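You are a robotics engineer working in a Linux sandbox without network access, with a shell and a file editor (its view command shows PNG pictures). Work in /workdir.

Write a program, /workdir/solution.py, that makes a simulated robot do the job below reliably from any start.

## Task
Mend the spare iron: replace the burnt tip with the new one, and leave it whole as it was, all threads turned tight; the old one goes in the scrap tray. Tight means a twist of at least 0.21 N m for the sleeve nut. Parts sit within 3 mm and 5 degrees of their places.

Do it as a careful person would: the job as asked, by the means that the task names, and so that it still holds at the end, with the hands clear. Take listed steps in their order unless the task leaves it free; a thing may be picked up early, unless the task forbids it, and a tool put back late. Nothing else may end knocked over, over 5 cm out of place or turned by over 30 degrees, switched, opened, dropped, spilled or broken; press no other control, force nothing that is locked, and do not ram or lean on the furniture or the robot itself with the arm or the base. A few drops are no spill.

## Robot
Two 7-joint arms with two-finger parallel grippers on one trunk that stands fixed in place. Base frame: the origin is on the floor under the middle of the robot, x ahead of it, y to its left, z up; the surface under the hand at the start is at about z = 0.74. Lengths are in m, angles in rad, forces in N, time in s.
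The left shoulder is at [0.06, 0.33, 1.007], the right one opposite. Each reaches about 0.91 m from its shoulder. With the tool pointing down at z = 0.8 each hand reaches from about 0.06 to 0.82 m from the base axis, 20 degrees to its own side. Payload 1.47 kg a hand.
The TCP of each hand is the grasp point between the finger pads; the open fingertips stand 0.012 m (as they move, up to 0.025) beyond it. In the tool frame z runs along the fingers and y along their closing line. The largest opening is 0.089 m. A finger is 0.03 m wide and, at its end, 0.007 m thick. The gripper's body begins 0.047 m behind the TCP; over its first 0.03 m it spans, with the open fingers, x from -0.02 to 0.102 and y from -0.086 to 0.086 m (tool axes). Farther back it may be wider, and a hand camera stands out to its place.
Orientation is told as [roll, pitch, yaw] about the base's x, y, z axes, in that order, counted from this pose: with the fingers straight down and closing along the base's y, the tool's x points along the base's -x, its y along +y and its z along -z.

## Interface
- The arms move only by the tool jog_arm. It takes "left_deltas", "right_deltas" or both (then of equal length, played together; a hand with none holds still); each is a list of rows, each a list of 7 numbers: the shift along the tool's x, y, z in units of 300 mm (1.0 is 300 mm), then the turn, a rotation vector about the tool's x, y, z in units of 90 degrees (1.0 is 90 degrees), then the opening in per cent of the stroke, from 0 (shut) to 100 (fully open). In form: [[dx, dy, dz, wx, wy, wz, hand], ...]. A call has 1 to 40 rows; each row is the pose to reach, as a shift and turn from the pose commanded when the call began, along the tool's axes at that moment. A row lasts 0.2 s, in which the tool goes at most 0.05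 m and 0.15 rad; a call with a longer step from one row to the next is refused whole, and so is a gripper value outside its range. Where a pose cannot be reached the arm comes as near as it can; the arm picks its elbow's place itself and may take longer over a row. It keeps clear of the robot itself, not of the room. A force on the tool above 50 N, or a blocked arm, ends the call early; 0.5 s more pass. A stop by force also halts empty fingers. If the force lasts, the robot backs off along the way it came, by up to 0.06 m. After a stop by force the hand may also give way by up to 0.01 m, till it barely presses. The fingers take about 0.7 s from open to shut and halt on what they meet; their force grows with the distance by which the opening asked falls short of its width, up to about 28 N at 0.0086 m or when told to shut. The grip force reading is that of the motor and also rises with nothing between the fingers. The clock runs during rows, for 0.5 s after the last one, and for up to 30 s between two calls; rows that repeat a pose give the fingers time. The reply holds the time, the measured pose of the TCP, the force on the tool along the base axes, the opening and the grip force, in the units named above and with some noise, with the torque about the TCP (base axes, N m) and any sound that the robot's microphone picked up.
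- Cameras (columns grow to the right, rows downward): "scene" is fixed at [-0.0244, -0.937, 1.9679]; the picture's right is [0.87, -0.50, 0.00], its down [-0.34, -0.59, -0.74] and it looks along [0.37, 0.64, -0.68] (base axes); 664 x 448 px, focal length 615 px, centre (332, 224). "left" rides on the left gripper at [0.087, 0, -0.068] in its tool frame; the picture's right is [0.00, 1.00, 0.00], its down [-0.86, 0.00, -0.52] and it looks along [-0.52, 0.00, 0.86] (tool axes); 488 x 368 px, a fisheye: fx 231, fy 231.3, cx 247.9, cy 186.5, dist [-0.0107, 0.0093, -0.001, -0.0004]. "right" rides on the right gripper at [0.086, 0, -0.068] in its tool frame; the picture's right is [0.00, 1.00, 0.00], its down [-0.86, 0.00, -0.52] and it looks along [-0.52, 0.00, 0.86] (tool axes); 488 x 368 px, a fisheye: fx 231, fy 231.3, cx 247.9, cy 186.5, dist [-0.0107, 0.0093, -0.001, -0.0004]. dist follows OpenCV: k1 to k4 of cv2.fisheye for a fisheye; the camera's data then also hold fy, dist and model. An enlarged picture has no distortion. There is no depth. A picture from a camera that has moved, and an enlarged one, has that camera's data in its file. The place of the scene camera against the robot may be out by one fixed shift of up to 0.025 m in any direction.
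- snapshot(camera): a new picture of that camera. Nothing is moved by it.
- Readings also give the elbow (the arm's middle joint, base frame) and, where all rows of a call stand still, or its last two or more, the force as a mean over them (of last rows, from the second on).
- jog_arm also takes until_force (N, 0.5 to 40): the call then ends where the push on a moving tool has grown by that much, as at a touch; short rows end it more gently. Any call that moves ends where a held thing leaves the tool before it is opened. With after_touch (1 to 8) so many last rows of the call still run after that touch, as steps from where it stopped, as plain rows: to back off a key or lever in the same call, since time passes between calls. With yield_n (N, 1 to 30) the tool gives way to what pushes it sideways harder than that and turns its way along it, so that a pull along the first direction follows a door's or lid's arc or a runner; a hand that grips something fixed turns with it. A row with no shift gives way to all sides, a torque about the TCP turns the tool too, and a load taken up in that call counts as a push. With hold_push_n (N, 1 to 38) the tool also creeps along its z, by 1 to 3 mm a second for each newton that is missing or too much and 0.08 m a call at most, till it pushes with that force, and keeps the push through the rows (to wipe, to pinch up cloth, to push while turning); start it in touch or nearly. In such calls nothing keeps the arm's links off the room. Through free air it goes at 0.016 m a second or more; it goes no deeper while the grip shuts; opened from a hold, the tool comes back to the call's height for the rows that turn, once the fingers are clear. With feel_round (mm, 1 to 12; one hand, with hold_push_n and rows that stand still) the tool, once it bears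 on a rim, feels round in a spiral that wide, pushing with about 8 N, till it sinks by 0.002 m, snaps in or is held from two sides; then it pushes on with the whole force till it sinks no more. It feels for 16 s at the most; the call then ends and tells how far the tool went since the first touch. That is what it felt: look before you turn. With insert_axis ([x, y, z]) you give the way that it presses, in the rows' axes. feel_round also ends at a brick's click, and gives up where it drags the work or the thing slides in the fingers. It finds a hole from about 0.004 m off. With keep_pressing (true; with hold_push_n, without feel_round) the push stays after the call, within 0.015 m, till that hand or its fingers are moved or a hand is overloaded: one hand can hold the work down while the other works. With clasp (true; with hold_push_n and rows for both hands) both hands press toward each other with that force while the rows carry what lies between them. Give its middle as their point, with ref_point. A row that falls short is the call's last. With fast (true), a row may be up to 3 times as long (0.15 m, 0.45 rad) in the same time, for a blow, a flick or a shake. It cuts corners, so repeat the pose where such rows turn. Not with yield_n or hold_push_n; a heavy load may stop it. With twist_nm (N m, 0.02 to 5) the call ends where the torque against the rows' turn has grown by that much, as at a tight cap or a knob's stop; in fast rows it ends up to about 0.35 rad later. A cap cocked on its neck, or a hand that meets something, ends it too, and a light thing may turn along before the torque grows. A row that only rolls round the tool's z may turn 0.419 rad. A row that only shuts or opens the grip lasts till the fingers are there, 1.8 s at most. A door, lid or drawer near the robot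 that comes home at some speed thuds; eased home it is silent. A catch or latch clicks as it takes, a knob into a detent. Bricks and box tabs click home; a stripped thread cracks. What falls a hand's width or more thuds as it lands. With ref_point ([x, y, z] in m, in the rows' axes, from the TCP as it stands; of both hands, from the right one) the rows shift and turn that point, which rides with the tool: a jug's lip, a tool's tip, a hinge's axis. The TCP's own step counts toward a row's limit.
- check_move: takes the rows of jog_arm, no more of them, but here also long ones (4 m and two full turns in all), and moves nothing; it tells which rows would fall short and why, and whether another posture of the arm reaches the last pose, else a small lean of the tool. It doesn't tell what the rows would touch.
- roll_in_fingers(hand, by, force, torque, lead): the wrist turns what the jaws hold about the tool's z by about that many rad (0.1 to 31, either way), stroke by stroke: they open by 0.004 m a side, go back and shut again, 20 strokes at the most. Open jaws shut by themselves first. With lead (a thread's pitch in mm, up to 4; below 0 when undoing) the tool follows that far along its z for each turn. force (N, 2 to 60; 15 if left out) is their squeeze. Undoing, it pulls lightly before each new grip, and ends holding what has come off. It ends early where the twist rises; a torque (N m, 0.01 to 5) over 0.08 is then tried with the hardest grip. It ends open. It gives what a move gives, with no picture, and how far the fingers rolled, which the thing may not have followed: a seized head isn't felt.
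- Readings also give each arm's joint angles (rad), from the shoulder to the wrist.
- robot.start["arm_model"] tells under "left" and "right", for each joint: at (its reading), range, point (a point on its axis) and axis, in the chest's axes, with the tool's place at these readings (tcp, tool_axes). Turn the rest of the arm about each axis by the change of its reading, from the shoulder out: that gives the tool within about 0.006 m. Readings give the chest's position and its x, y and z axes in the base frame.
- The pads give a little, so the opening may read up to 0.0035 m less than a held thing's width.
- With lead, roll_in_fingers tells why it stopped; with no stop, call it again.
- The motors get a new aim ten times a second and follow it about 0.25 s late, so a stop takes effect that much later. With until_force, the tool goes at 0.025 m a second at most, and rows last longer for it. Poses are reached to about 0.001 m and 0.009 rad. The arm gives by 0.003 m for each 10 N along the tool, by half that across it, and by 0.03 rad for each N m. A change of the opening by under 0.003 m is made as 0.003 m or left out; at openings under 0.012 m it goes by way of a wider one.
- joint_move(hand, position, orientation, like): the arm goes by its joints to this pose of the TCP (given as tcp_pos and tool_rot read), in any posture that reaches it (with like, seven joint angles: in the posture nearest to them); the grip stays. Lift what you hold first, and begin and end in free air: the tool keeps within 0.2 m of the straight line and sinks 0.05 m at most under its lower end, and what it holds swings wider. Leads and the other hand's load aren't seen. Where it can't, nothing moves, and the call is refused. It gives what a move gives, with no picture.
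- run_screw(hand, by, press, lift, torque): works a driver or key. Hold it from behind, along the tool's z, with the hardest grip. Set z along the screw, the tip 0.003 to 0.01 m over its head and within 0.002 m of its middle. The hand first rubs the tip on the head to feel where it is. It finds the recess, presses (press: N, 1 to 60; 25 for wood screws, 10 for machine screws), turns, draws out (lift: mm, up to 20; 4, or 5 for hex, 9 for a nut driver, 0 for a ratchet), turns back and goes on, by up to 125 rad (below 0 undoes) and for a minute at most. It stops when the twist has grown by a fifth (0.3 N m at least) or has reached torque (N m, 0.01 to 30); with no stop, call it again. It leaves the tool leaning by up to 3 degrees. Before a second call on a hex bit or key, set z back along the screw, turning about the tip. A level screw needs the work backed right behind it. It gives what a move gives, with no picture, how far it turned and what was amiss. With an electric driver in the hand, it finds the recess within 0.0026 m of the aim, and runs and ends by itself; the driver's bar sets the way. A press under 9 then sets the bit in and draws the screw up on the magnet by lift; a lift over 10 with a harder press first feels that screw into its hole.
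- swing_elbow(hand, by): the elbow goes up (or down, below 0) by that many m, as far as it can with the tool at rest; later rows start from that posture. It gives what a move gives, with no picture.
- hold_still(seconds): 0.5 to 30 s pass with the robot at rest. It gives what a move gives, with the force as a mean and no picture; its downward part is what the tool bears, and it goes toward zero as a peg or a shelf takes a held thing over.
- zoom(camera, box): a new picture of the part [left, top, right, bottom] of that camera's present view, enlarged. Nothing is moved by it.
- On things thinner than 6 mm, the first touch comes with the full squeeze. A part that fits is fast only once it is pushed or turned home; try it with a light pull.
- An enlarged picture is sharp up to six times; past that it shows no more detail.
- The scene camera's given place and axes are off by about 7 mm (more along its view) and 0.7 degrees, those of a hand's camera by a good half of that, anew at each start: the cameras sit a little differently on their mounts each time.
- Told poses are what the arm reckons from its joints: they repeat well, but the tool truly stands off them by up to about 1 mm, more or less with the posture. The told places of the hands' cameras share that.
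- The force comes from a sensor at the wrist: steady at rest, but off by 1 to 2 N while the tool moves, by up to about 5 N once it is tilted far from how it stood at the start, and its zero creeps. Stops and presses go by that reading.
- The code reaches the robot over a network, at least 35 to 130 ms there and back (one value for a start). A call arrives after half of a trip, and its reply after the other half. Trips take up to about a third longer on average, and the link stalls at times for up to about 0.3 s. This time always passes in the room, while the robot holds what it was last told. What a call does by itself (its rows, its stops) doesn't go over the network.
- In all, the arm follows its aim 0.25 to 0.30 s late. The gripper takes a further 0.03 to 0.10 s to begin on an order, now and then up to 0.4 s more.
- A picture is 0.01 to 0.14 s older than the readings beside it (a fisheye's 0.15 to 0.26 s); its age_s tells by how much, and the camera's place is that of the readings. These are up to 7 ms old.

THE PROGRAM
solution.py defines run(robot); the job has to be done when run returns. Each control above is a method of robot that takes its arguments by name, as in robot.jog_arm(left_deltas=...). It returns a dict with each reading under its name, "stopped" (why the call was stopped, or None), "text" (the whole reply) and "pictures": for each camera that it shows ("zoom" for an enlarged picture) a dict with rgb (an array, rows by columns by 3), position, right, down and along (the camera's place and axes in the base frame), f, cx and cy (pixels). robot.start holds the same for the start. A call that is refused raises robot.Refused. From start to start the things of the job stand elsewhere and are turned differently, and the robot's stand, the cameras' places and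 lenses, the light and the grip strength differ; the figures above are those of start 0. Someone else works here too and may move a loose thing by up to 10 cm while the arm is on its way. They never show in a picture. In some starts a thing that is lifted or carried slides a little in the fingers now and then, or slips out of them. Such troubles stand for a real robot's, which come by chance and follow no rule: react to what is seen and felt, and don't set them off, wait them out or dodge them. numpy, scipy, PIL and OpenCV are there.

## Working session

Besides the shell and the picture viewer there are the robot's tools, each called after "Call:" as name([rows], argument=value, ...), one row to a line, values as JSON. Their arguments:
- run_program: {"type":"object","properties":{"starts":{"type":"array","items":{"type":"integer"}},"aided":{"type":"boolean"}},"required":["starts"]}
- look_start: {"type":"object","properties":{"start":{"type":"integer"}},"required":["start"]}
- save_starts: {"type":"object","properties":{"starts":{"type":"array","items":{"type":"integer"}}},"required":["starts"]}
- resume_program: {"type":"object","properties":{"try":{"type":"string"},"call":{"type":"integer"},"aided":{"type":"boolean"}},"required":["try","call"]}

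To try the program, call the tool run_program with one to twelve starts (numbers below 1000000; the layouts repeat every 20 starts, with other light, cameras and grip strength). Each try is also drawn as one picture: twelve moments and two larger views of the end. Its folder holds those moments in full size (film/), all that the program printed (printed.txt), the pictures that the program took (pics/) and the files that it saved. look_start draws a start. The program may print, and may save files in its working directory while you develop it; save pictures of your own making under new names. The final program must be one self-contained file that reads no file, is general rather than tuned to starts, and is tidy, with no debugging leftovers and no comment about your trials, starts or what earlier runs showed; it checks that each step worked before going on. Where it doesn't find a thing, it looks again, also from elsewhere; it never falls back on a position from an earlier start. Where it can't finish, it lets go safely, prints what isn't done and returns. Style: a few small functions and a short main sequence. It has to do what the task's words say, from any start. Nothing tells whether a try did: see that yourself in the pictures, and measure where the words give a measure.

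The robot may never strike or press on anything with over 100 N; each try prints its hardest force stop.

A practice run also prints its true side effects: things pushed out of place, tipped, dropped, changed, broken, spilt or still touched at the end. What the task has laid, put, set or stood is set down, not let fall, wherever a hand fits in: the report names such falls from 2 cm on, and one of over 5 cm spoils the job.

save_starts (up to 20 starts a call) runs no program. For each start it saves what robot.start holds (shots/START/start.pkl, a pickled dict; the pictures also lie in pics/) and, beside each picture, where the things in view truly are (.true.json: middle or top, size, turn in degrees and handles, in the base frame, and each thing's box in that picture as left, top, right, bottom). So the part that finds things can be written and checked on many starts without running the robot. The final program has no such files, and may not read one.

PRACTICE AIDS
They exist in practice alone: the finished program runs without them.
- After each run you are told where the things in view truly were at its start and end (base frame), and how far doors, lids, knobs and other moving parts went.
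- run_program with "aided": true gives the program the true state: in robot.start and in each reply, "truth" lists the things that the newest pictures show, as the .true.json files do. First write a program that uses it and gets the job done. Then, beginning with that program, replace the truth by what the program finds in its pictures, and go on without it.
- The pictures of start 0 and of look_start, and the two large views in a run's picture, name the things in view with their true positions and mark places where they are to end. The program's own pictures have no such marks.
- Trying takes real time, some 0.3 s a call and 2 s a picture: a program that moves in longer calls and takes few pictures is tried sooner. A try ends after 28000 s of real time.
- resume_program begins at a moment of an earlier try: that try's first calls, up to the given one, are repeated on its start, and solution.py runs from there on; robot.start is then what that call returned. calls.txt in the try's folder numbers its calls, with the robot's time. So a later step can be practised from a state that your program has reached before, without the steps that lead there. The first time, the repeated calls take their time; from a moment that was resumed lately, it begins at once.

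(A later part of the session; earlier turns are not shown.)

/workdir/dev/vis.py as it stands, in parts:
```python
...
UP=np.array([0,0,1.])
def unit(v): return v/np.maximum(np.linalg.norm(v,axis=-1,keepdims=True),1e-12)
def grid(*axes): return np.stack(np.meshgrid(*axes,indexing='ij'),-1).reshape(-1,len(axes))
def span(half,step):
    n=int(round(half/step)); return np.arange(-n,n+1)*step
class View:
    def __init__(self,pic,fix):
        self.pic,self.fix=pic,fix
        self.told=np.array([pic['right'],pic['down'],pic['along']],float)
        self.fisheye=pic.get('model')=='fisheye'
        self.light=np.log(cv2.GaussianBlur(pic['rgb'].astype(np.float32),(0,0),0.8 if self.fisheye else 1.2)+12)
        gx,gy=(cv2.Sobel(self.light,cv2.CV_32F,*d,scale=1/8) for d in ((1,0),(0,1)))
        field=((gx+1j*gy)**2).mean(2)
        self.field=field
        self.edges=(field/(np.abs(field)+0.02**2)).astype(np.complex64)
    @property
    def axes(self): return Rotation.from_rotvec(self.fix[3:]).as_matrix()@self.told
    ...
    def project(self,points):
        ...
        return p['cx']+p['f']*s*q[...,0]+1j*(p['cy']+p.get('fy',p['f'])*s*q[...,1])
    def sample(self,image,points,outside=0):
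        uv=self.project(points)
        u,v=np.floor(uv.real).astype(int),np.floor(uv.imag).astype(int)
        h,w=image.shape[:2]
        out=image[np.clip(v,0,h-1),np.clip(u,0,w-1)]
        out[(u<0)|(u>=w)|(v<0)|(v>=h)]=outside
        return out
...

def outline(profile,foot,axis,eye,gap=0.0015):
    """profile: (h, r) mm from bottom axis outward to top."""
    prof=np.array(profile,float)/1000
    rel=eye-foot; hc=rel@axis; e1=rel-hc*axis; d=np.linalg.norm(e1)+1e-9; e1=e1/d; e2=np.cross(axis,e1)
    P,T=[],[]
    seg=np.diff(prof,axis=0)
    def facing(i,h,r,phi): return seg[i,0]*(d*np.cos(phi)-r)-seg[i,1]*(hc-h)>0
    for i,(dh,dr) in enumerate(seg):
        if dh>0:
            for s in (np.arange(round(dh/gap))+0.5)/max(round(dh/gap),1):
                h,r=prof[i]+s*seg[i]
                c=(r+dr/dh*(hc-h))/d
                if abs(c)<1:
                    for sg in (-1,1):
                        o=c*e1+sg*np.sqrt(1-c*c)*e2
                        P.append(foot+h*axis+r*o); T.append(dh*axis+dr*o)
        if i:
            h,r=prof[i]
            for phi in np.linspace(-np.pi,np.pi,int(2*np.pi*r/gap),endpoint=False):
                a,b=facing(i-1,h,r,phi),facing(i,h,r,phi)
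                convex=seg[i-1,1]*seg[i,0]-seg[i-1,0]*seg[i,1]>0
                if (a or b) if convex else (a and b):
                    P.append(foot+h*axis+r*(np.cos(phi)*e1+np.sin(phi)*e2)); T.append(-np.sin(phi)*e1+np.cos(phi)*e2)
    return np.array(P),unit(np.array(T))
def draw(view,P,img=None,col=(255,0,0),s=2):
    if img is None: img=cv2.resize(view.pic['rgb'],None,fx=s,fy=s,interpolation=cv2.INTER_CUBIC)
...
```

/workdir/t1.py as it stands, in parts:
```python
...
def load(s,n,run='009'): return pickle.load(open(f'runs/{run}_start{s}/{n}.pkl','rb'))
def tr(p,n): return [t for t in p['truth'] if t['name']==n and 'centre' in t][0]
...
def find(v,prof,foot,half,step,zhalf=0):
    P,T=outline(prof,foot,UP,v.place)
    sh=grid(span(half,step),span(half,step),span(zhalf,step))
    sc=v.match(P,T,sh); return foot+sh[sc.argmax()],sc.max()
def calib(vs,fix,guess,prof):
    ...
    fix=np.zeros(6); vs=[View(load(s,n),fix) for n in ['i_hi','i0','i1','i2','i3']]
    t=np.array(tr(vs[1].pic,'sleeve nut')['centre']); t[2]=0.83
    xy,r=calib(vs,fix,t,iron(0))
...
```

View /workdir/v.png

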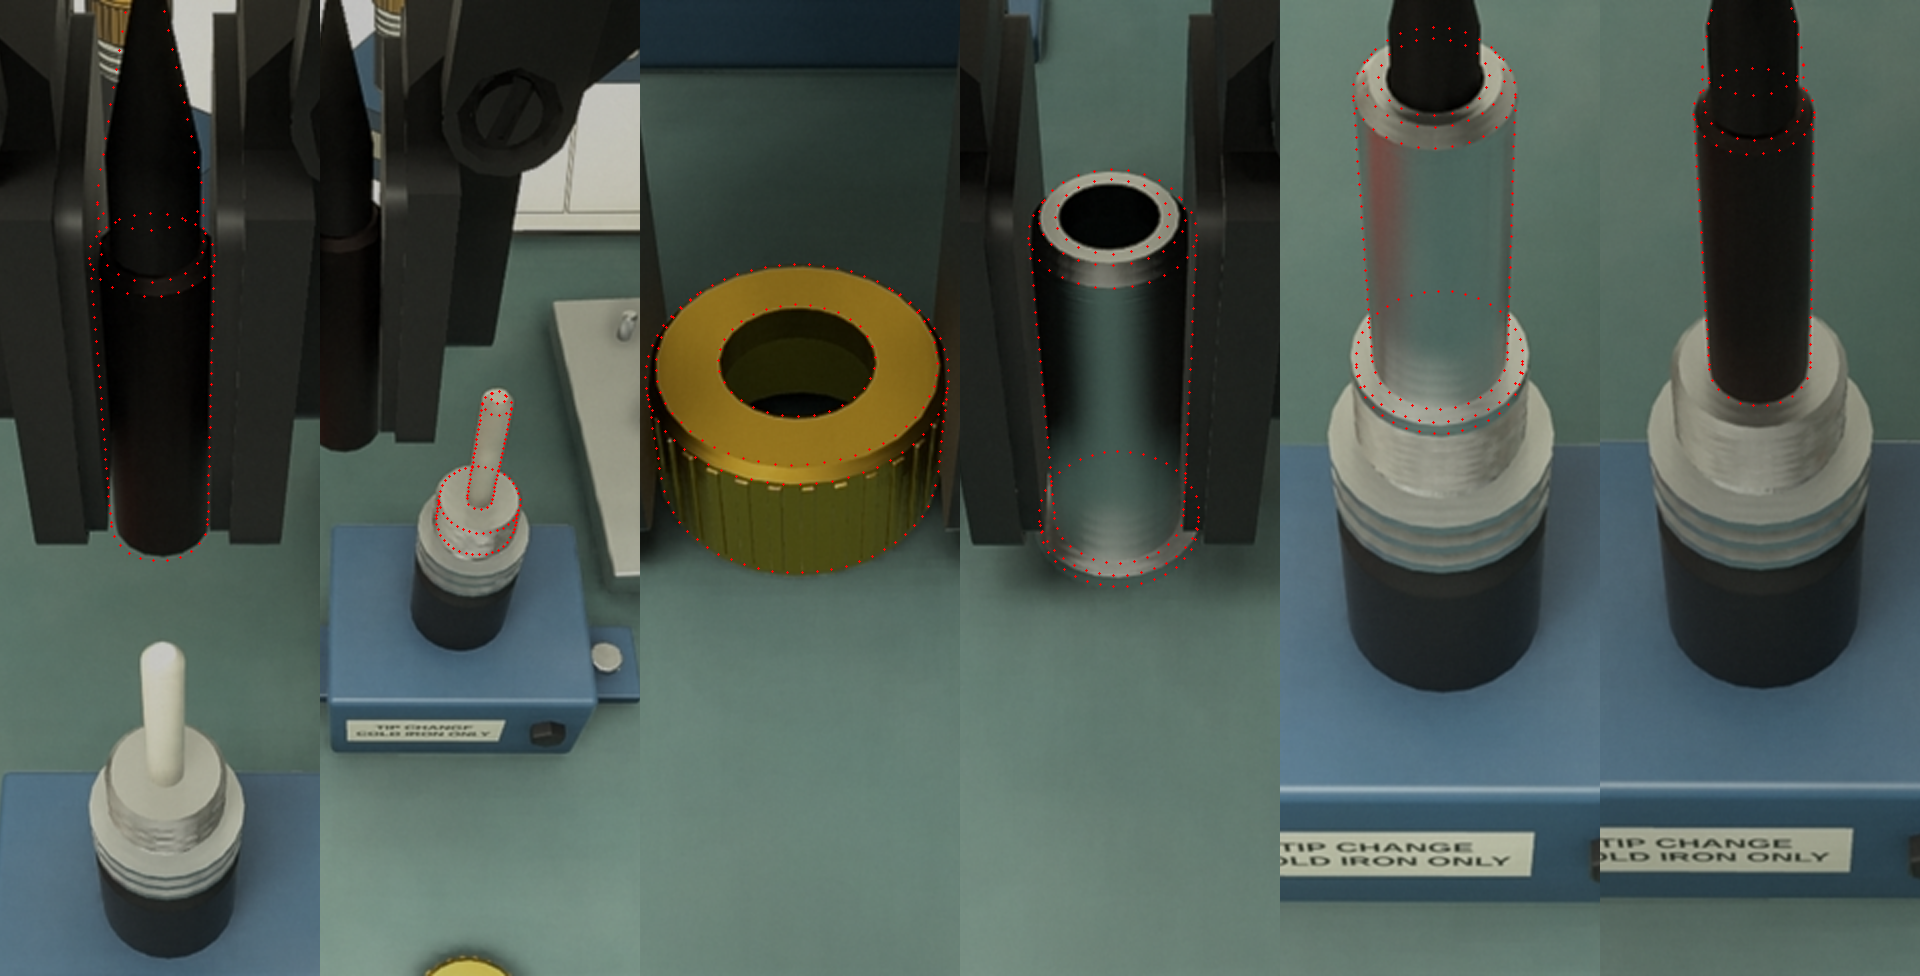

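```bash
cd /workdir; python3 - <<'E'
s=open('dev/vis.py').read()
s=s.replace("""        self.field=field
        self.edges=(field/(np.abs(field)+0.02**2)).astype(np.complex64)
""","""        field/=cv2.dilate(np.abs(field),np.ones((3,3)))+0.02**2
        self.edges=np.dstack([field.real,field.imag]).astype(np.float32)
""")
a=s.index('    def sample'); b=s.index('def outline')
s=s[:a]+'''    def sample(self,image,points):
        uv=self.project(points).astype(np.complex64)-(0.5+0.5j)
        return cv2.remap(image,uv.real.copy(),uv.imag.copy(),cv2.INTER_LINEAR)
    def match(self,points,tangents,shifts):
        t=self.project(points+1e-4*tangents)-self.project(points)
        n=-(t/np.maximum(np.abs(t),1e-12))**2
        n=np.c_[n.real,n.imag].astype(np.float32)
        return np.concatenate([np.tensordot(self.sample(self.edges,points+s[:,None]),n)/len(n) for s in np.array_split(shifts,len(shifts)//2000+1)])

'''+s[b:]
s=s.replace("""    return np.array(P),unit(np.array(T))
""","""    P,T=np.array(P),unit(np.array(T))
    ray=P-foot+np.linspace(0.001,0.06,30)[:,None,None]*unit(eye-P)
    h=ray@axis; top=prof[:,0].argmax()+1
    wall=np.interp(h,prof[1:top,0],prof[1:top,1],0,0)
    seen=(np.linalg.norm(ray-h[...,None]*axis,axis=-1)>wall-0.0005).all(0)
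    return P[seen],T[seen]
""")
open('dev/vis.py','w').write(s)
E
cat > t3.py <<'E'
from t1 import *
def mk(p):
    NUT=[(0,0),(0,p['nr']),(p['nh']-p['nc'],p['nr']),(p['nh'],p['nt']),(p['nh'],p['ni'])]
    SL=[(0,0),(0,p['fr']),(p['fh'],p['fr']),(p['fh'],p['sr']),(p['sh']-p['sc'],p['sr']),(p['sh'],p['st']),(p['sh'],p['si'])]
    TIP=[(0,0),(0,p['tr']),(p['tb'],p['tr']),(p['tb']+p['tc'],p['tn']),(p['tk'],p['tn']),(p['th'],p['tt']),(p['th'],0)]
    z=p['nz']
    IR=[(h+z,r) for h,r in NUT]+[(p['nh']+z,p['sr'])]+SL[4:]+[(p['sh'],p['tn'])]+TIP[4:]
    IR.pop(4)
    return dict(nut=NUT,sl=SL,tip=TIP,iron=IR)
p=dict(nr=15,nh=14.8,nc=1.3,nt=13.8,ni=7.7,fr=9.,fh=2,sr=7.3,sh=41,sc=1.5,st=6.3,si=4.7,tr=5.4,tb=37,tc=.7,tn=4.4,tk=43,th=62,tt=.7,nz=-8.5)
S=[0,4,5,8,11,15,17,18]
import io,contextlib
for it in range(3):
    obs=[]; cal={}
    for s in S:
        fix=np.zeros(6); vs=[View(load(s,n),fix) for n in ['i_hi','i0','i1','i2','i3']]
        t=np.array(tr(vs[1].pic,'sleeve nut')['centre']); t[2]=0.83
        with contextlib.redirect_stdout(io.StringIO()): xy,r=calib(vs,fix,t,mk(p)['iron'])
        cal[s]=(xy,fix.copy())
        print(s,((xy-t[:2])*1000).round(2),(fix*1000).round(1),np.abs(r).max().round(2),end=' | ')
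        obs+=[(v,'iron',np.r_[xy,.83]) for v in vs[1:4:2]]
        for n in ['t0z','t1z']:
            v=View(load(s,n),fix); t=np.array(tr(v.pic,'new tip')['centre']); t[2]=.752
            f,sc=find(v,mk(p)['tip'],t,0.003,0.0002); obs.append((v,'tip',f)); print(((f-t)*1000).round(1)[:2],round(sc,2),end=' ')
        print()
    xy,fix=cal[0]
    for n,k,foot in [('c6','tip',[*xy,.83]),('c2','sl',[*xy,.83]),('c5','sl',[.405,-.03,.74]),('c1','nut',[.405,.04,.74])]*2: obs.append((View(load(0,n,'004'),fix),k,np.array(foot)))
    obs=[(v,k,find(v,mk(p)[k],f,0.002,0.0002)[0]) for v,k,f in obs]
    sh=grid(span(.0004,.0002),span(.0002,.0001),[0])
    def tot(p):
        m=mk(p); return np.mean([v.match(*outline(m[k],f,UP,v.place),sh).max() for v,k,f in obs])
    best=tot(p)
    for key in p:
        if key in('th',): continue
        for d in (.4,-.4,.15,-.15):
            while True:
                q=dict(p); q[key]=round(q[key]+d,2)
                if q[key]*p[key]<=0: break
                c=tot(q)
                if c>best+2e-4: best,p=c,q
                else: break
    print(best,p)
pickle.dump(cal,open('cal.pkl','wb')); print(mk(p))
E
time python3 t3.py | tail -21
```

```text
18 [-0.76 -0.6 ] [-3.8 -2.1 -7.  -1.6 -3.8 -3.5] 0.1 | [-0.4 -1.6] 0.59 [-1. -1.] 0.51 
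0.5899731 {'nr': 14.85, 'nh': 14.95, 'nc': 0.9, 'nt': 13.95, 'ni': 7.7, 'fr': 9.55, 'fh': 2.15, 'sr': 7.3, 'sh': 41, 'sc': 1.75, 'st': 6.0, 'si': 4.45, 'tr': 5.4, 'tb': 36.45, 'tc': 0.55, 'tn': 4.55, 'tk': 43, 'th': 62, 'tt': 0.7, 'nz': -8.65}
0 [0.48 0.44] [-3.2 -2.2 -6.1  1.  -7.4 -5.8] 0.18 | [0.2 1. ] 0.63 [0.  0.2] 0.56 
4 [-0.72  0.63] [  3.2  -0.5   4.8  -2.8 -10.   -5. ] 0.3 | [-0.6  1. ] 0.62 [-1.2  1.2] 0.58 
5 [-0.6   0.95] [ 1.  -1.1  3.1 -2.4 -3.8 -2.1] 0.22 | [-0.8  0.8] 0.61 [-0.8  0.8] 0.49 
8 [-0.99  0.  ] [ 0.9  0.1 -8.2 -1.6  1.8  1.2] 0.12 | [-1.2 -0.4] 0.63 [-1.  -1.2] 0.52 
11 [-1.24  1.45] [ 0.8  3.7 -0.2 -3.3 -0.6 -0.2] 0.35 | [-1.   1.2] 0.6 [-1.6  1. ] 0.57 
15 [-1.04 -0.24] [0.1 1.6 1.4 0.9 4.9 3. ] 0.15 | [-0.4 -0.4] 0.53 [-0.4 -1. ] 0.54 
17 [-0.29  0.82] [-0.4 -0.8  5.6 -4.8  1.6  0.8] 0.15 | [0.  0.4] 0.61 [0.2 0. ] 0.54 
18 [-0.78 -0.64] [-3.7 -2.2 -6.6 -1.  -3.5 -3.3] 0.16 | [-0.2 -1.6] 0.65 [-1.  -1.4] 0.5 
0.5914548 {'nr': 14.85, 'nh': 14.8, 'nc': 0.9, 'nt': 13.95, 'ni': 7.7, 'fr': 9.55, 'fh': 2.15, 'sr': 7.3, 'sh': 41, 'sc': 1.75, 'st': 6.0, 'si': 4.45, 'tr': 5.4, 'tb': 36.85, 'tc': 0.95, 'tn': 4.7, 'tk': 42.6, 'th': 62, 'tt': 0.7, 'nz': -8.65}
0 [0.48 0.4 ] [-3.2 -2.4 -6.3  1.7 -7.1 -5.7] 0.21 | [0. 1.] 0.62 [0.  0.4] 0.58 
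4 [-0.64  0.6 ] [ 3.4 -0.7  5.  -2.  -9.3 -4.5] 0.3 | [-0.6  1.2] 0.66 [-1.2  1.2] 0.6 
5 [-0.64  0.99] [ 0.9 -1.2  3.1 -2.  -4.1 -2.3] 0.17 | [-0.8  0.8] 0.63 [-0.8  1. ] 0.48 
8 [-0.95  0.05] [ 0.9 -0.1 -8.2 -0.7  1.5  1.1] 0.1 | [-1.2 -0.4] 0.68 [-0.8 -1.2] 0.56 
11 [-1.28  1.49] [ 0.7  3.6 -0.3 -2.8 -0.9 -0.4] 0.3 | [-1.2  1.4] 0.61 [-1.6  1.2] 0.6 
15 [-1.04 -0.24] [0.1 1.5 1.4 1.3 4.9 2.9] 0.19 | [-0.6 -0.2] 0.55 [-0.4 -0.8] 0.56 
17 [-0.26  0.84] [-0.4 -1.   5.6 -4.1  1.6  0.8] 0.15 | [-0.2  0.4] 0.61 [0.2 0. ] 0.57 
18 [-0.78 -0.61] [-3.9 -2.1 -6.6 -1.5 -4.6 -4. ] 0.14 | [-0.4 -1.4] 0.69 [-1.  -1.2] 0.53 
0.59575987 {'nr': 14.85, 'nh': 14.8, 'nc': 1.05, 'nt': 13.95, 'ni': 7.7, 'fr': 9.55, 'fh': 2.15, 'sr': 7.3, 'sh': 41, 'sc': 1.75, 'st': 6.15, 'si': 4.45, 'tr': 5.4, 'tb': 36.85, 'tc': 0.95, 'tn': 4.7, 'tk': 42.6, 'th': 62, 'tt': 0.7, 'nz': -8.65}
{'nut': [(0, 0), (0, 14.85), (13.75, 14.85), (14.8, 13.95), (14.8, 7.7)], 'sl': [(0, 0), (0, 9.55), (2.15, 9.55), (2.15, 7.3), (39.25, 7.3), (41, 6.15), (41, 4.45)], 'tip': [(0, 0), (0, 5.4), (36.85, 5.4), (37.800000000000004, 4.7), (42.6, 4.7), (62, 0.7), (62, 0)], 'iron': [(-8.65, 0), (-8.65, 14.85), (5.1, 14.85), (6.15, 13.95), (6.15, 7.3), (39.25, 7.3), (41, 6.15), (41, 4.45), (41, 4.7), (42.6, 4.7), (62, 0.7), (62, 0)]}
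real	1m12.797s
user	1m21.590s
sys	0m6.381s
```

```bash
cd /workdir; ls; ls dev runs; cat dev/base.py; cat dev/vis.py
```

```text
cal.pkl
dev
grid.py
m_left.png
m_right.png
mont.py
pics
runs
shots
solution.py
start0
t1.py
t2.py
t3.py
tru.py
v.png
v2.png
dev:
base.py
vis.py

runs:
002_start0
003_start0
004_start0
005_start0
006_start0
007_start0
009_start0
009_start11
009_start15
009_start17
009_start18
009_start4
009_start5
009_start8
import numpy as np, cv2, pickle
from scipy.spatial.transform import Rotation as Rot
from PIL import Image
R0=np.diag([-1.,1.,-1.])
def rotm(rpy): return Rot.from_euler('xyz',rpy).as_matrix()@R0
class Arm:
    def __init__(s,robot,name):
        s.r=robot; s.n=name; s.g=100; s.sync(robot.start)
    def sync(s,rep):
        s.last=rep
        s.p=np.array(rep[s.n+'_tcp_pos']); s.R=rotm(rep[s.n+'_tool_rot'])
        return rep
    def rows(s,rows,**kw):
        return s.sync(s.r.jog_arm(**{s.n+'_deltas':[[float(v) for v in r] for r in rows]},**kw))
    def go(s,p=None,R=None,g=None,step=0.04,rstep=0.13,hold=0,**kw):
        p=s.p if p is None else np.array(p,float); R=s.R if R is None else R
        if g is not None: s.g=g
        d=s.R.T@(p-s.p); w=Rot.from_matrix(s.R.T@R).as_rotvec()
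        n=int(max(1,np.ceil(np.linalg.norm(d)/step),np.ceil(np.linalg.norm(w)/rstep)))
        rows=[[*(d*k/n/0.3),*(w*k/n/(np.pi/2)),s.g] for k in range(1,n+1)]
        rows+= [rows[-1]]*hold
        return s.rows(rows,**kw)
    def fine(s,p,R):
        for i in range(4):
            rep=s.go(p,R,hold=1)
            e=s.p-p; w=Rot.from_matrix(s.R.T@R).magnitude()
            print('   fine',i,np.round(e*1000,2),round(w,4))
            if np.linalg.norm(e)<0.00025 and w<0.004: break
        return rep
def save(pic,name):
    Image.fromarray(pic['rgb']).save(name+'.png'); pickle.dump(pic,open(name+'.pkl','wb'))
def truth(rep,name):
    for t in rep['truth']:
        if t['name']==name and 'centre' in t: return t
def brief(rep,n='right',tag=''):
    extra=[l for l in rep['text'].split('\n') if not any(l.startswith(k) for k in ['clock','left_','right_','chest','right j','left j','stopped'])]
    print(tag,rep['clock'],'p',rep[n+'_tcp_pos'],'r',rep[n+'_tool_rot'],'F',rep.get(n+'_mean force',rep[n+'_contact_force']),'T',rep[n+'_torque'],'w',rep[n+'_gripper_width'],rep[n+'_grasp_force'],'|',(rep['stopped'] or '')[:170],extra)
def pct(w): return float(np.clip(w/0.0887*100,0,100))
def shot(robot,name,box=None,cam='right',show=('new tip','burnt tip','tip sleeve','sleeve nut')):
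    r=robot.zoom(camera=cam,box=box) if box else robot.snapshot(camera=cam)
    save(list(r['pictures'].values())[0],name)
    if 'truth' in r:
        for t in r['truth']:
            if t['name'] in show: print('    ',name,t['name'],t['centre'],t['yaw'],t['tilt'])
    return r
import cv2
import numpy as np
from scipy.optimize import least_squares
from scipy.spatial.transform import Rotation
TABLE=0.74
UP=np.array([0,0,1.])
def unit(v): return v/np.maximum(np.linalg.norm(v,axis=-1,keepdims=True),1e-12)
def grid(*axes): return np.stack(np.meshgrid(*axes,indexing='ij'),-1).reshape(-1,len(axes))
def span(half,step):
    n=int(round(half/step)); return np.arange(-n,n+1)*step
class View:
    def __init__(self,pic,fix):
        self.pic,self.fix=pic,fix
        self.told=np.array([pic['right'],pic['down'],pic['along']],float)
        self.fisheye=pic.get('model')=='fisheye'
        self.light=np.log(cv2.GaussianBlur(pic['rgb'].astype(np.float32),(0,0),0.8 if self.fisheye else 1.2)+12)
        gx,gy=(cv2.Sobel(self.light,cv2.CV_32F,*d,scale=1/8) for d in ((1,0),(0,1)))
        field=((gx+1j*gy)**2).mean(2)
        field/=cv2.dilate(np.abs(field),np.ones((3,3)))+0.02**2
        self.edges=np.dstack([field.real,field.imag]).astype(np.float32)
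    @property
    def axes(self): return Rotation.from_rotvec(self.fix[3:]).as_matrix()@self.told
    @property
    def place(self): return self.pic['position']+self.fix[:3]@self.told
    def project(self,points):
        q=(points-self.place)@self.axes.T
        p=self.pic
        if self.fisheye:
            r=np.hypot(q[...,0],q[...,1])+1e-9
            t=np.arctan2(r,q[...,2])
            s=t*(1+sum(k*t**(2*i+2) for i,k in enumerate(p['dist'])))/r
        else: s=1/np.maximum(q[...,2],1e-3)
        return p['cx']+p['f']*s*q[...,0]+1j*(p['cy']+p.get('fy',p['f'])*s*q[...,1])
    def sample(self,image,points):
        uv=self.project(points).astype(np.complex64)-(0.5+0.5j)
        return cv2.remap(image,uv.real.copy(),uv.imag.copy(),cv2.INTER_LINEAR)
    def match(self,points,tangents,shifts):
        t=self.project(points+1e-4*tangents)-self.project(points)
        n=-(t/np.maximum(np.abs(t),1e-12))**2
        n=np.c_[n.real,n.imag].astype(np.float32)
        return np.concatenate([np.tensordot(self.sample(self.edges,points+s[:,None]),n)/len(n) for s in np.array_split(shifts,len(shifts)//2000+1)])

def outline(profile,foot,axis,eye,gap=0.0015):
    """profile: (h, r) mm from bottom axis outward to top."""
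    prof=np.array(profile,float)/1000
    rel=eye-foot; hc=rel@axis; e1=rel-hc*axis; d=np.linalg.norm(e1)+1e-9; e1=e1/d; e2=np.cross(axis,e1)
    P,T=[],[]
    seg=np.diff(prof,axis=0)
    def facing(i,h,r,phi): return seg[i,0]*(d*np.cos(phi)-r)-seg[i,1]*(hc-h)>0
    for i,(dh,dr) in enumerate(seg):
        if dh>0:
            for s in (np.arange(round(dh/gap))+0.5)/max(round(dh/gap),1):
                h,r=prof[i]+s*seg[i]
                c=(r+dr/dh*(hc-h))/d
                if abs(c)<1:
                    for sg in (-1,1):
                        o=c*e1+sg*np.sqrt(1-c*c)*e2
                        P.append(foot+h*axis+r*o); T.append(dh*axis+dr*o)
        if i:
            h,r=prof[i]
            for phi in np.linspace(-np.pi,np.pi,int(2*np.pi*r/gap),endpoint=False):
                a,b=facing(i-1,h,r,phi),facing(i,h,r,phi)
                convex=seg[i-1,1]*seg[i,0]-seg[i-1,0]*seg[i,1]>0
                if (a or b) if convex else (a and b):
                    P.append(foot+h*axis+r*(np.cos(phi)*e1+np.sin(phi)*e2)); T.append(-np.sin(phi)*e1+np.cos(phi)*e2)
    P,T=np.array(P),unit(np.array(T))
    ray=P-foot+np.linspace(0.001,0.06,30)[:,None,None]*unit(eye-P)
    h=ray@axis; top=prof[:,0].argmax()+1
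    wall=np.interp(h,prof[1:top,0],prof[1:top,1],0,0)
    seen=(np.linalg.norm(ray-h[...,None]*axis,axis=-1)>wall-0.0005).all(0)
    return P[seen],T[seen]
def draw(view,P,img=None,col=(255,0,0),s=2):
    if img is None: img=cv2.resize(view.pic['rgb'],None,fx=s,fy=s,interpolation=cv2.INTER_CUBIC)
    for z in view.project(P): cv2.circle(img,(int(z.real*s),int(z.imag*s)),1,col,-1)
    return img
```

```bash
cd /workdir; cat t1.py; cat tru.py; cat grid.py; cat mont.py; cat solution.py | tail -80
```

```text
import sys,pickle; sys.path.insert(0,'dev')
from vis import *
from scipy.optimize import minimize
def load(s,n,run='009'): return pickle.load(open(f'runs/{run}_start{s}/{n}.pkl','rb'))
def tr(p,n): return [t for t in p['truth'] if t['name']==n and 'centre' in t][0]
def iron(p): 
    return [(-8.5,0),(-8.5,15),(5,15),(6.3,13.8),(6.3,7.3),(39.5,7.3),(41,6.3),(41,4.5),(43,4.5),(62,0.7),(62,0)]
def find(v,prof,foot,half,step,zhalf=0):
    P,T=outline(prof,foot,UP,v.place)
    sh=grid(span(half,step),span(half,step),span(zhalf,step))
    sc=v.match(P,T,sh); return foot+sh[sc.argmax()],sc.max()
def calib(vs,fix,guess,prof):
    seen=[]
    for v in vs:
        f,s=find(v,prof,guess,0.012,0.0005)
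        ray=unit(f-v.place)
        P,T=outline(prof,f,UP,v.place)
        g=grid(span(.001,.0002),span(.001,.0002),span(.008,.001)); sh=g@np.array([[1,0,0],[0,1,0],ray])
        sc=v.match(P,T,sh); f=f+sh[sc.argmax()]
        seen.append((f-v.place)@v.axes.T); print('   ',f.round(4),round(s,2),sc.max().round(2))
    def res(x):
        fix[:]=x[2:]; out=[x[2:5]/0.004,x[5:]/0.007]
        for v,q in zip(vs,seen):
            e=(np.array([x[0],x[1],0.83])-v.place)@v.axes.T-q; r=unit(q)
            out.append((e-0.85*(e@r)*r)/0.0002)
        return np.concatenate(out)
    r=least_squares(res,np.r_[guess[:2],np.zeros(6)],x_scale=1e-3); res(r.x)
    return r.x[:2],r.fun[6:]*0.2
if __name__=='__main__':
  ims=[]; out={}
  for s in [0,4,5,8,11,15,17,18]:
    fix=np.zeros(6); vs=[View(load(s,n),fix) for n in ['i_hi','i0','i1','i2','i3']]
    t=np.array(tr(vs[1].pic,'sleeve nut')['centre']); t[2]=0.83
    xy,r=calib(vs,fix,t,iron(0))
    print(s,((xy-t[:2])*1000).round(2),(fix*1000).round(1),np.abs(r).max().round(2)); out[s]=(xy,fix.copy())
    if s in(0,17):
      for v in vs[1:4:2]: ims.append(draw(v,outline(iron(0),np.r_[xy,.83],UP,v.place)[0])[100:900,250:750])
  cv2.imwrite('v.png',np.hstack(ims)[::-1,::-1,::-1]); pickle.dump(out,open('cal.pkl','wb'))
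import json,glob,pickle
for s in range(20):
    T={}
    for c in ['scene','left','right']:
        for t in json.load(open(f'shots/{s}/pics/000_{c}.true.json'))['things']:
            if 'centre' in t: T.setdefault(t['name'],t)
    st=pickle.load(open(f'shots/{s}/start.pkl','rb'))
    print(s, 'L',st['left_tcp_pos'],st['left_tool_rot'],'R',st['right_tcp_pos'],st['right_tool_rot'],st['chest position'])
    for n in ['burnt tip','tip sleeve','sleeve nut','new tip','tip stand','scrap tray','leaflet','power supply']:
        if n in T: t=T[n]; print('    ',n,t['centre'],t['size'],t['yaw'],t['foot_top_z'])
    print('    ',[n for n in T])
print(st.keys()); print(st['text']); print(st['arm_model'])
import sys,glob
from PIL import Image, ImageDraw
c=int(sys.argv[1]); w=int(sys.argv[2]); ps=[]
for f in sys.argv[3:]: ps+=sorted(glob.glob(f))
n=len(ps); r=(n+c-1)//c
ims=[]
for p in ps:
    a=Image.open(p).convert('RGB')
    if a.width==488: a=a.rotate(180)
    a=a.resize((w,int(a.height*w/a.width)),Image.LANCZOS)
    ImageDraw.Draw(a).text((4,4),p.replace('runs/','').replace('start','s').replace('.png',''),fill=(255,255,0)); ims.append(a)
h=max(a.height for a in ims)
im=Image.new('RGB',((w+2)*c,(h+2)*r))
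for i,a in enumerate(ims): im.paste(a,((w+2)*(i%c),(h+2)*(i//c)))
im.save('/workdir/v.png')
import sys,glob
from PIL import Image, ImageDraw
d=sys.argv[1]; fs=sys.argv[2:]
ps=[]
for f in fs: ps+=sorted(glob.glob(f'{d}/{f}.png'))
n=len(ps); c=min(n,4 if n>6 else 3); r=(n+c-1)//c
im=Image.new('RGB',(492*c,492*r))
for i,p in enumerate(ps):
    a=Image.open(p).convert('RGB')
    if a.width>500: a=a.resize((488,int(a.height*488/a.width)))
    else: a=a.rotate(180)
    ImageDraw.Draw(a).text((4,4),p.split('/')[-1],fill=(255,255,0))
    im.paste(a,(492*(i%c),492*(i//c)))
im.save('/workdir/v.png')
import numpy as np, cv2, pickle
from scipy.spatial.transform import Rotation as Rot
from PIL import Image
R0=np.diag([-1.,1.,-1.])
def rotm(rpy): return Rot.from_euler('xyz',rpy).as_matrix()@R0
class Arm:
    def __init__(s,robot,name):
        s.r=robot; s.n=name; s.g=100; s.sync(robot.start)
    def sync(s,rep):
        s.last=rep
        s.p=np.array(rep[s.n+'_tcp_pos']); s.R=rotm(rep[s.n+'_tool_rot'])
        return rep
    def rows(s,rows,**kw):
        return s.sync(s.r.jog_arm(**{s.n+'_deltas':[[float(v) for v in r] for r in rows]},**kw))
    def go(s,p=None,R=None,g=None,step=0.04,rstep=0.13,hold=0,**kw):
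        p=s.p if p is None else np.array(p,float); R=s.R if R is None else R
        if g is not None: s.g=g
        d=s.R.T@(p-s.p); w=Rot.from_matrix(s.R.T@R).as_rotvec()
        n=int(max(1,np.ceil(np.linalg.norm(d)/step),np.ceil(np.linalg.norm(w)/rstep)))
        rows=[[*(d*k/n/0.3),*(w*k/n/(np.pi/2)),s.g] for k in range(1,n+1)]
        rows+= [rows[-1]]*hold
        return s.rows(rows,**kw)
    def fine(s,p,R):
        for i in range(4):
            rep=s.go(p,R,hold=1)
            e=s.p-p; w=Rot.from_matrix(s.R.T@R).magnitude()
            print('   fine',i,np.round(e*1000,2),round(w,4))
            if np.linalg.norm(e)<0.00025 and w<0.004: break
        return rep
def save(pic,name):
    Image.fromarray(pic['rgb']).save(name+'.png'); pickle.dump(pic,open(name+'.pkl','wb'))
def truth(rep,name):
    for t in rep['truth']:
        if t['name']==name and 'centre' in t: return t
def brief(rep,n='right',tag=''):
    extra=[l for l in rep['text'].split('\n') if not any(l.startswith(k) for k in ['clock','left_','right_','chest','right j','left j','stopped'])]
    print(tag,rep['clock'],'p',rep[n+'_tcp_pos'],'r',rep[n+'_tool_rot'],'F',rep.get(n+'_mean force',rep[n+'_contact_force']),'T',rep[n+'_torque'],'w',rep[n+'_gripper_width'],rep[n+'_grasp_force'],'|',(rep['stopped'] or '')[:170],extra)
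def pct(w): return float(np.clip(w/0.0887*100,0,100))
def shot(robot,name,box=None,cam='right',show=('new tip','burnt tip','tip sleeve','sleeve nut')):
    r=robot.zoom(camera=cam,box=box) if box else robot.snapshot(camera=cam)
    save(list(r['pictures'].values())[0],name)
    if 'truth' in r:
        for t in r['truth']:
            if t['name'] in show: print('    ',name,t['name'],t['centre'],t['yaw'],t['tilt'])
    return r
A0=[]
def zoom_at(robot,a,point,half,name):
    c=a.p+a.R@np.array([0.086,0,-0.068]); A=np.array([[0,1,0],[-.856,0,-.517],[-.517,0,.856]])@a.R.T
    q=A@(np.array(point)-c); r=np.hypot(q[0],q[1]); th=np.arctan2(r,q[2])
    u,v=247.9+231*th*q[0]/r,186.5+231*th*q[1]/r
    h=max(41,231*half/np.linalg.norm(q))
    box=[int(max(0,u-h)),int(max(0,v-h)),int(min(488,u+h)),int(min(368,v+h))]
    r=robot.zoom(camera='right',box=box); pic=r['pictures']['zoom']; pic['tcp']=A0[0].p; pic['rot']=A0[0].R; pic['truth']=r['truth']; pic['box']=box
    save(pic,name)
def snap(robot,name):
    r=robot.snapshot(camera='right'); pic=r['pictures']['right']; pic['tcp']=A0[0].p; pic['rot']=A0[0].R; pic['truth']=r['truth']
    save(pic,name); return r
def spin(a,ang,g,step=0.41,**kw):
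    n=int(np.ceil(abs(ang)/step))
    rows=[[0,0,0,0,0,ang*k/n/(np.pi/2),g] for k in range(1,n+1)]
    return a.rows(rows+[rows[-1]]*2,**kw)
def run(robot):
    a=Arm(robot,'right'); l=Arm(robot,'left'); A0.append(a)
    l.go([0.25,0.45,1.13])
    a.go([0.42,-0.15,1.08],rotm([0,0,0]),hold=2); snap(robot,'s0')
    a.go([0.42,0.05,1.08],rotm([0,0,0]),hold=2); r=snap(robot,'s1')
    X,Y,_=(truth(r,'sleeve nut') or truth(robot.start,'sleeve nut'))['centre']
    a.go([X,Y,1.02],rotm([0,0,0]),hold=2); zoom_at(robot,a,[X,Y,0.84],0.06,'i_hi')
    a.go([X,Y,0.915],rotm([0,0,0]),hold=2); zoom_at(robot,a,[X,Y,0.85],0.05,'i0'); snap(robot,'w0')
    for k in (1,2,3):
        spin(a,1.57,100); zoom_at(robot,a,[X,Y,0.85],0.05,f'i{k}'); snap(robot,f'w{k}')
    spin(a,-4.71,100)
    r=robot.start; t=truth(r,'new tip')['centre']; s=truth(r,'tip stand')['centre']
    a.go([t[0],t[1],0.93],rotm([0,0,0]),hold=2); zoom_at(robot,a,[s[0],s[1],0.76],0.085,'t0'); zoom_at(robot,a,t,0.045,'t0z')
    spin(a,1.57,100); zoom_at(robot,a,t,0.045,'t1z')
    spin(a,-1.57,100)
    t=truth(r,'scrap tray')['centre']
    a.go([t[0],t[1],0.93],rotm([0,0,0]),hold=2); snap(robot,'tr')
```

```bash
cd /workdir; python grid.py 4 480 'runs/009_start0/s?.png' 'runs/009_start15/s?.png' 'runs/009_start17/s?.png' 'runs/009_start8/s?.png' 'runs/009_start0/t0.png' 'runs/009_start15/t0.png' 'runs/009_start17/w0.png' 'runs/009_start8/tr.png'; cat t2.py | head -60; cat t3.py | head -60
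```

```text
from t1 import *
cal=pickle.load(open('cal.pkl','rb')); xy,fix=cal[0]
TIP=[(0,0),(0,5.5),(37,5.5),(37.7,4.5),(43,4.5),(62,0.7),(62,0)]
SLEEVE=[(0,0),(0,9),(2,9),(2,7.3),(39.5,7.3),(41,6.3),(41,4.9),(38,4.9)]
NUT=[(0,0),(0,15),(13.5,15),(14.8,13.8),(14.8,7.7),(11,7.7)]
HEATER=[(-9,0),(-9,9),(0,9),(0,2.8),(32,2.8),(34,1.5),(34,0)]
ims=[]
for n,prof,foot in [('c6',TIP,[*xy,.83]),('c2',SLEEVE,[*xy,.83]),('c5',SLEEVE,[.405,-.03,.74]),('c1',NUT,[.405,.04,.74]),('c9',HEATER,[*xy,.83]),('c8',TIP,[*xy,.893])]:
    v=View(load(0,n,'004'),fix)
    f,s=find(v,prof,np.array(foot),0.003,0.0002); print(n,((f-foot)*1000).round(1),s)
    im=draw(v,outline(prof,f,UP,v.place)[0]); c=int(v.project(f).real*2)
    ims.append(im[:,c-160:c+160])
cv2.imwrite('v.png',np.hstack(ims)[::-1,::-1,::-1])
from t1 import *
def mk(p):
    NUT=[(0,0),(0,p['nr']),(p['nh']-p['nc'],p['nr']),(p['nh'],p['nt']),(p['nh'],p['ni'])]
    SL=[(0,0),(0,p['fr']),(p['fh'],p['fr']),(p['fh'],p['sr']),(p['sh']-p['sc'],p['sr']),(p['sh'],p['st']),(p['sh'],p['si'])]
    TIP=[(0,0),(0,p['tr']),(p['tb'],p['tr']),(p['tb']+p['tc'],p['tn']),(p['tk'],p['tn']),(p['th'],p['tt']),(p['th'],0)]
    z=p['nz']
    IR=[(h+z,r) for h,r in NUT]+[(p['nh']+z,p['sr'])]+SL[4:]+[(p['sh'],p['tn'])]+TIP[4:]
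    IR.pop(4)
    return dict(nut=NUT,sl=SL,tip=TIP,iron=IR)
p=dict(nr=15,nh=14.8,nc=1.3,nt=13.8,ni=7.7,fr=9.,fh=2,sr=7.3,sh=41,sc=1.5,st=6.3,si=4.7,tr=5.4,tb=37,tc=.7,tn=4.4,tk=43,th=62,tt=.7,nz=-8.5)
S=[0,4,5,8,11,15,17,18]
import io,contextlib
for it in range(3):
    obs=[]; cal={}
    for s in S:
        fix=np.zeros(6); vs=[View(load(s,n),fix) for n in ['i_hi','i0','i1','i2','i3']]
        t=np.array(tr(vs[1].pic,'sleeve nut')['centre']); t[2]=0.83
        with contextlib.redirect_stdout(io.StringIO()): xy,r=calib(vs,fix,t,mk(p)['iron'])
        cal[s]=(xy,fix.copy())
        print(s,((xy-t[:2])*1000).round(2),(fix*1000).round(1),np.abs(r).max().round(2),end=' | ')
        obs+=[(v,'iron',np.r_[xy,.83]) for v in vs[1:4:2]]
        for n in ['t0z','t1z']:
            v=View(load(s,n),fix); t=np.array(tr(v.pic,'new tip')['centre']); t[2]=.752
            f,sc=find(v,mk(p)['tip'],t,0.003,0.0002); obs.append((v,'tip',f)); print(((f-t)*1000).round(1)[:2],round(sc,2),end=' ')
        print()
    xy,fix=cal[0]
    for n,k,foot in [('c6','tip',[*xy,.83]),('c2','sl',[*xy,.83]),('c5','sl',[.405,-.03,.74]),('c1','nut',[.405,.04,.74])]*2: obs.append((View(load(0,n,'004'),fix),k,np.array(foot)))
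    obs=[(v,k,find(v,mk(p)[k],f,0.002,0.0002)[0]) for v,k,f in obs]
    sh=grid(span(.0004,.0002),span(.0002,.0001),[0])
    def tot(p):
        m=mk(p); return np.mean([v.match(*outline(m[k],f,UP,v.place),sh).max() for v,k,f in obs])
    best=tot(p)
    for key in p:
        if key in('th',): continue
        for d in (.4,-.4,.15,-.15):
            while True:
                q=dict(p); q[key]=round(q[key]+d,2)
                if q[key]*p[key]<=0: break
                c=tot(q)
                if c>best+2e-4: best,p=c,q
                else: break
    print(best,p)
pickle.dump(cal,open('cal.pkl','wb')); print(mk(p))
```

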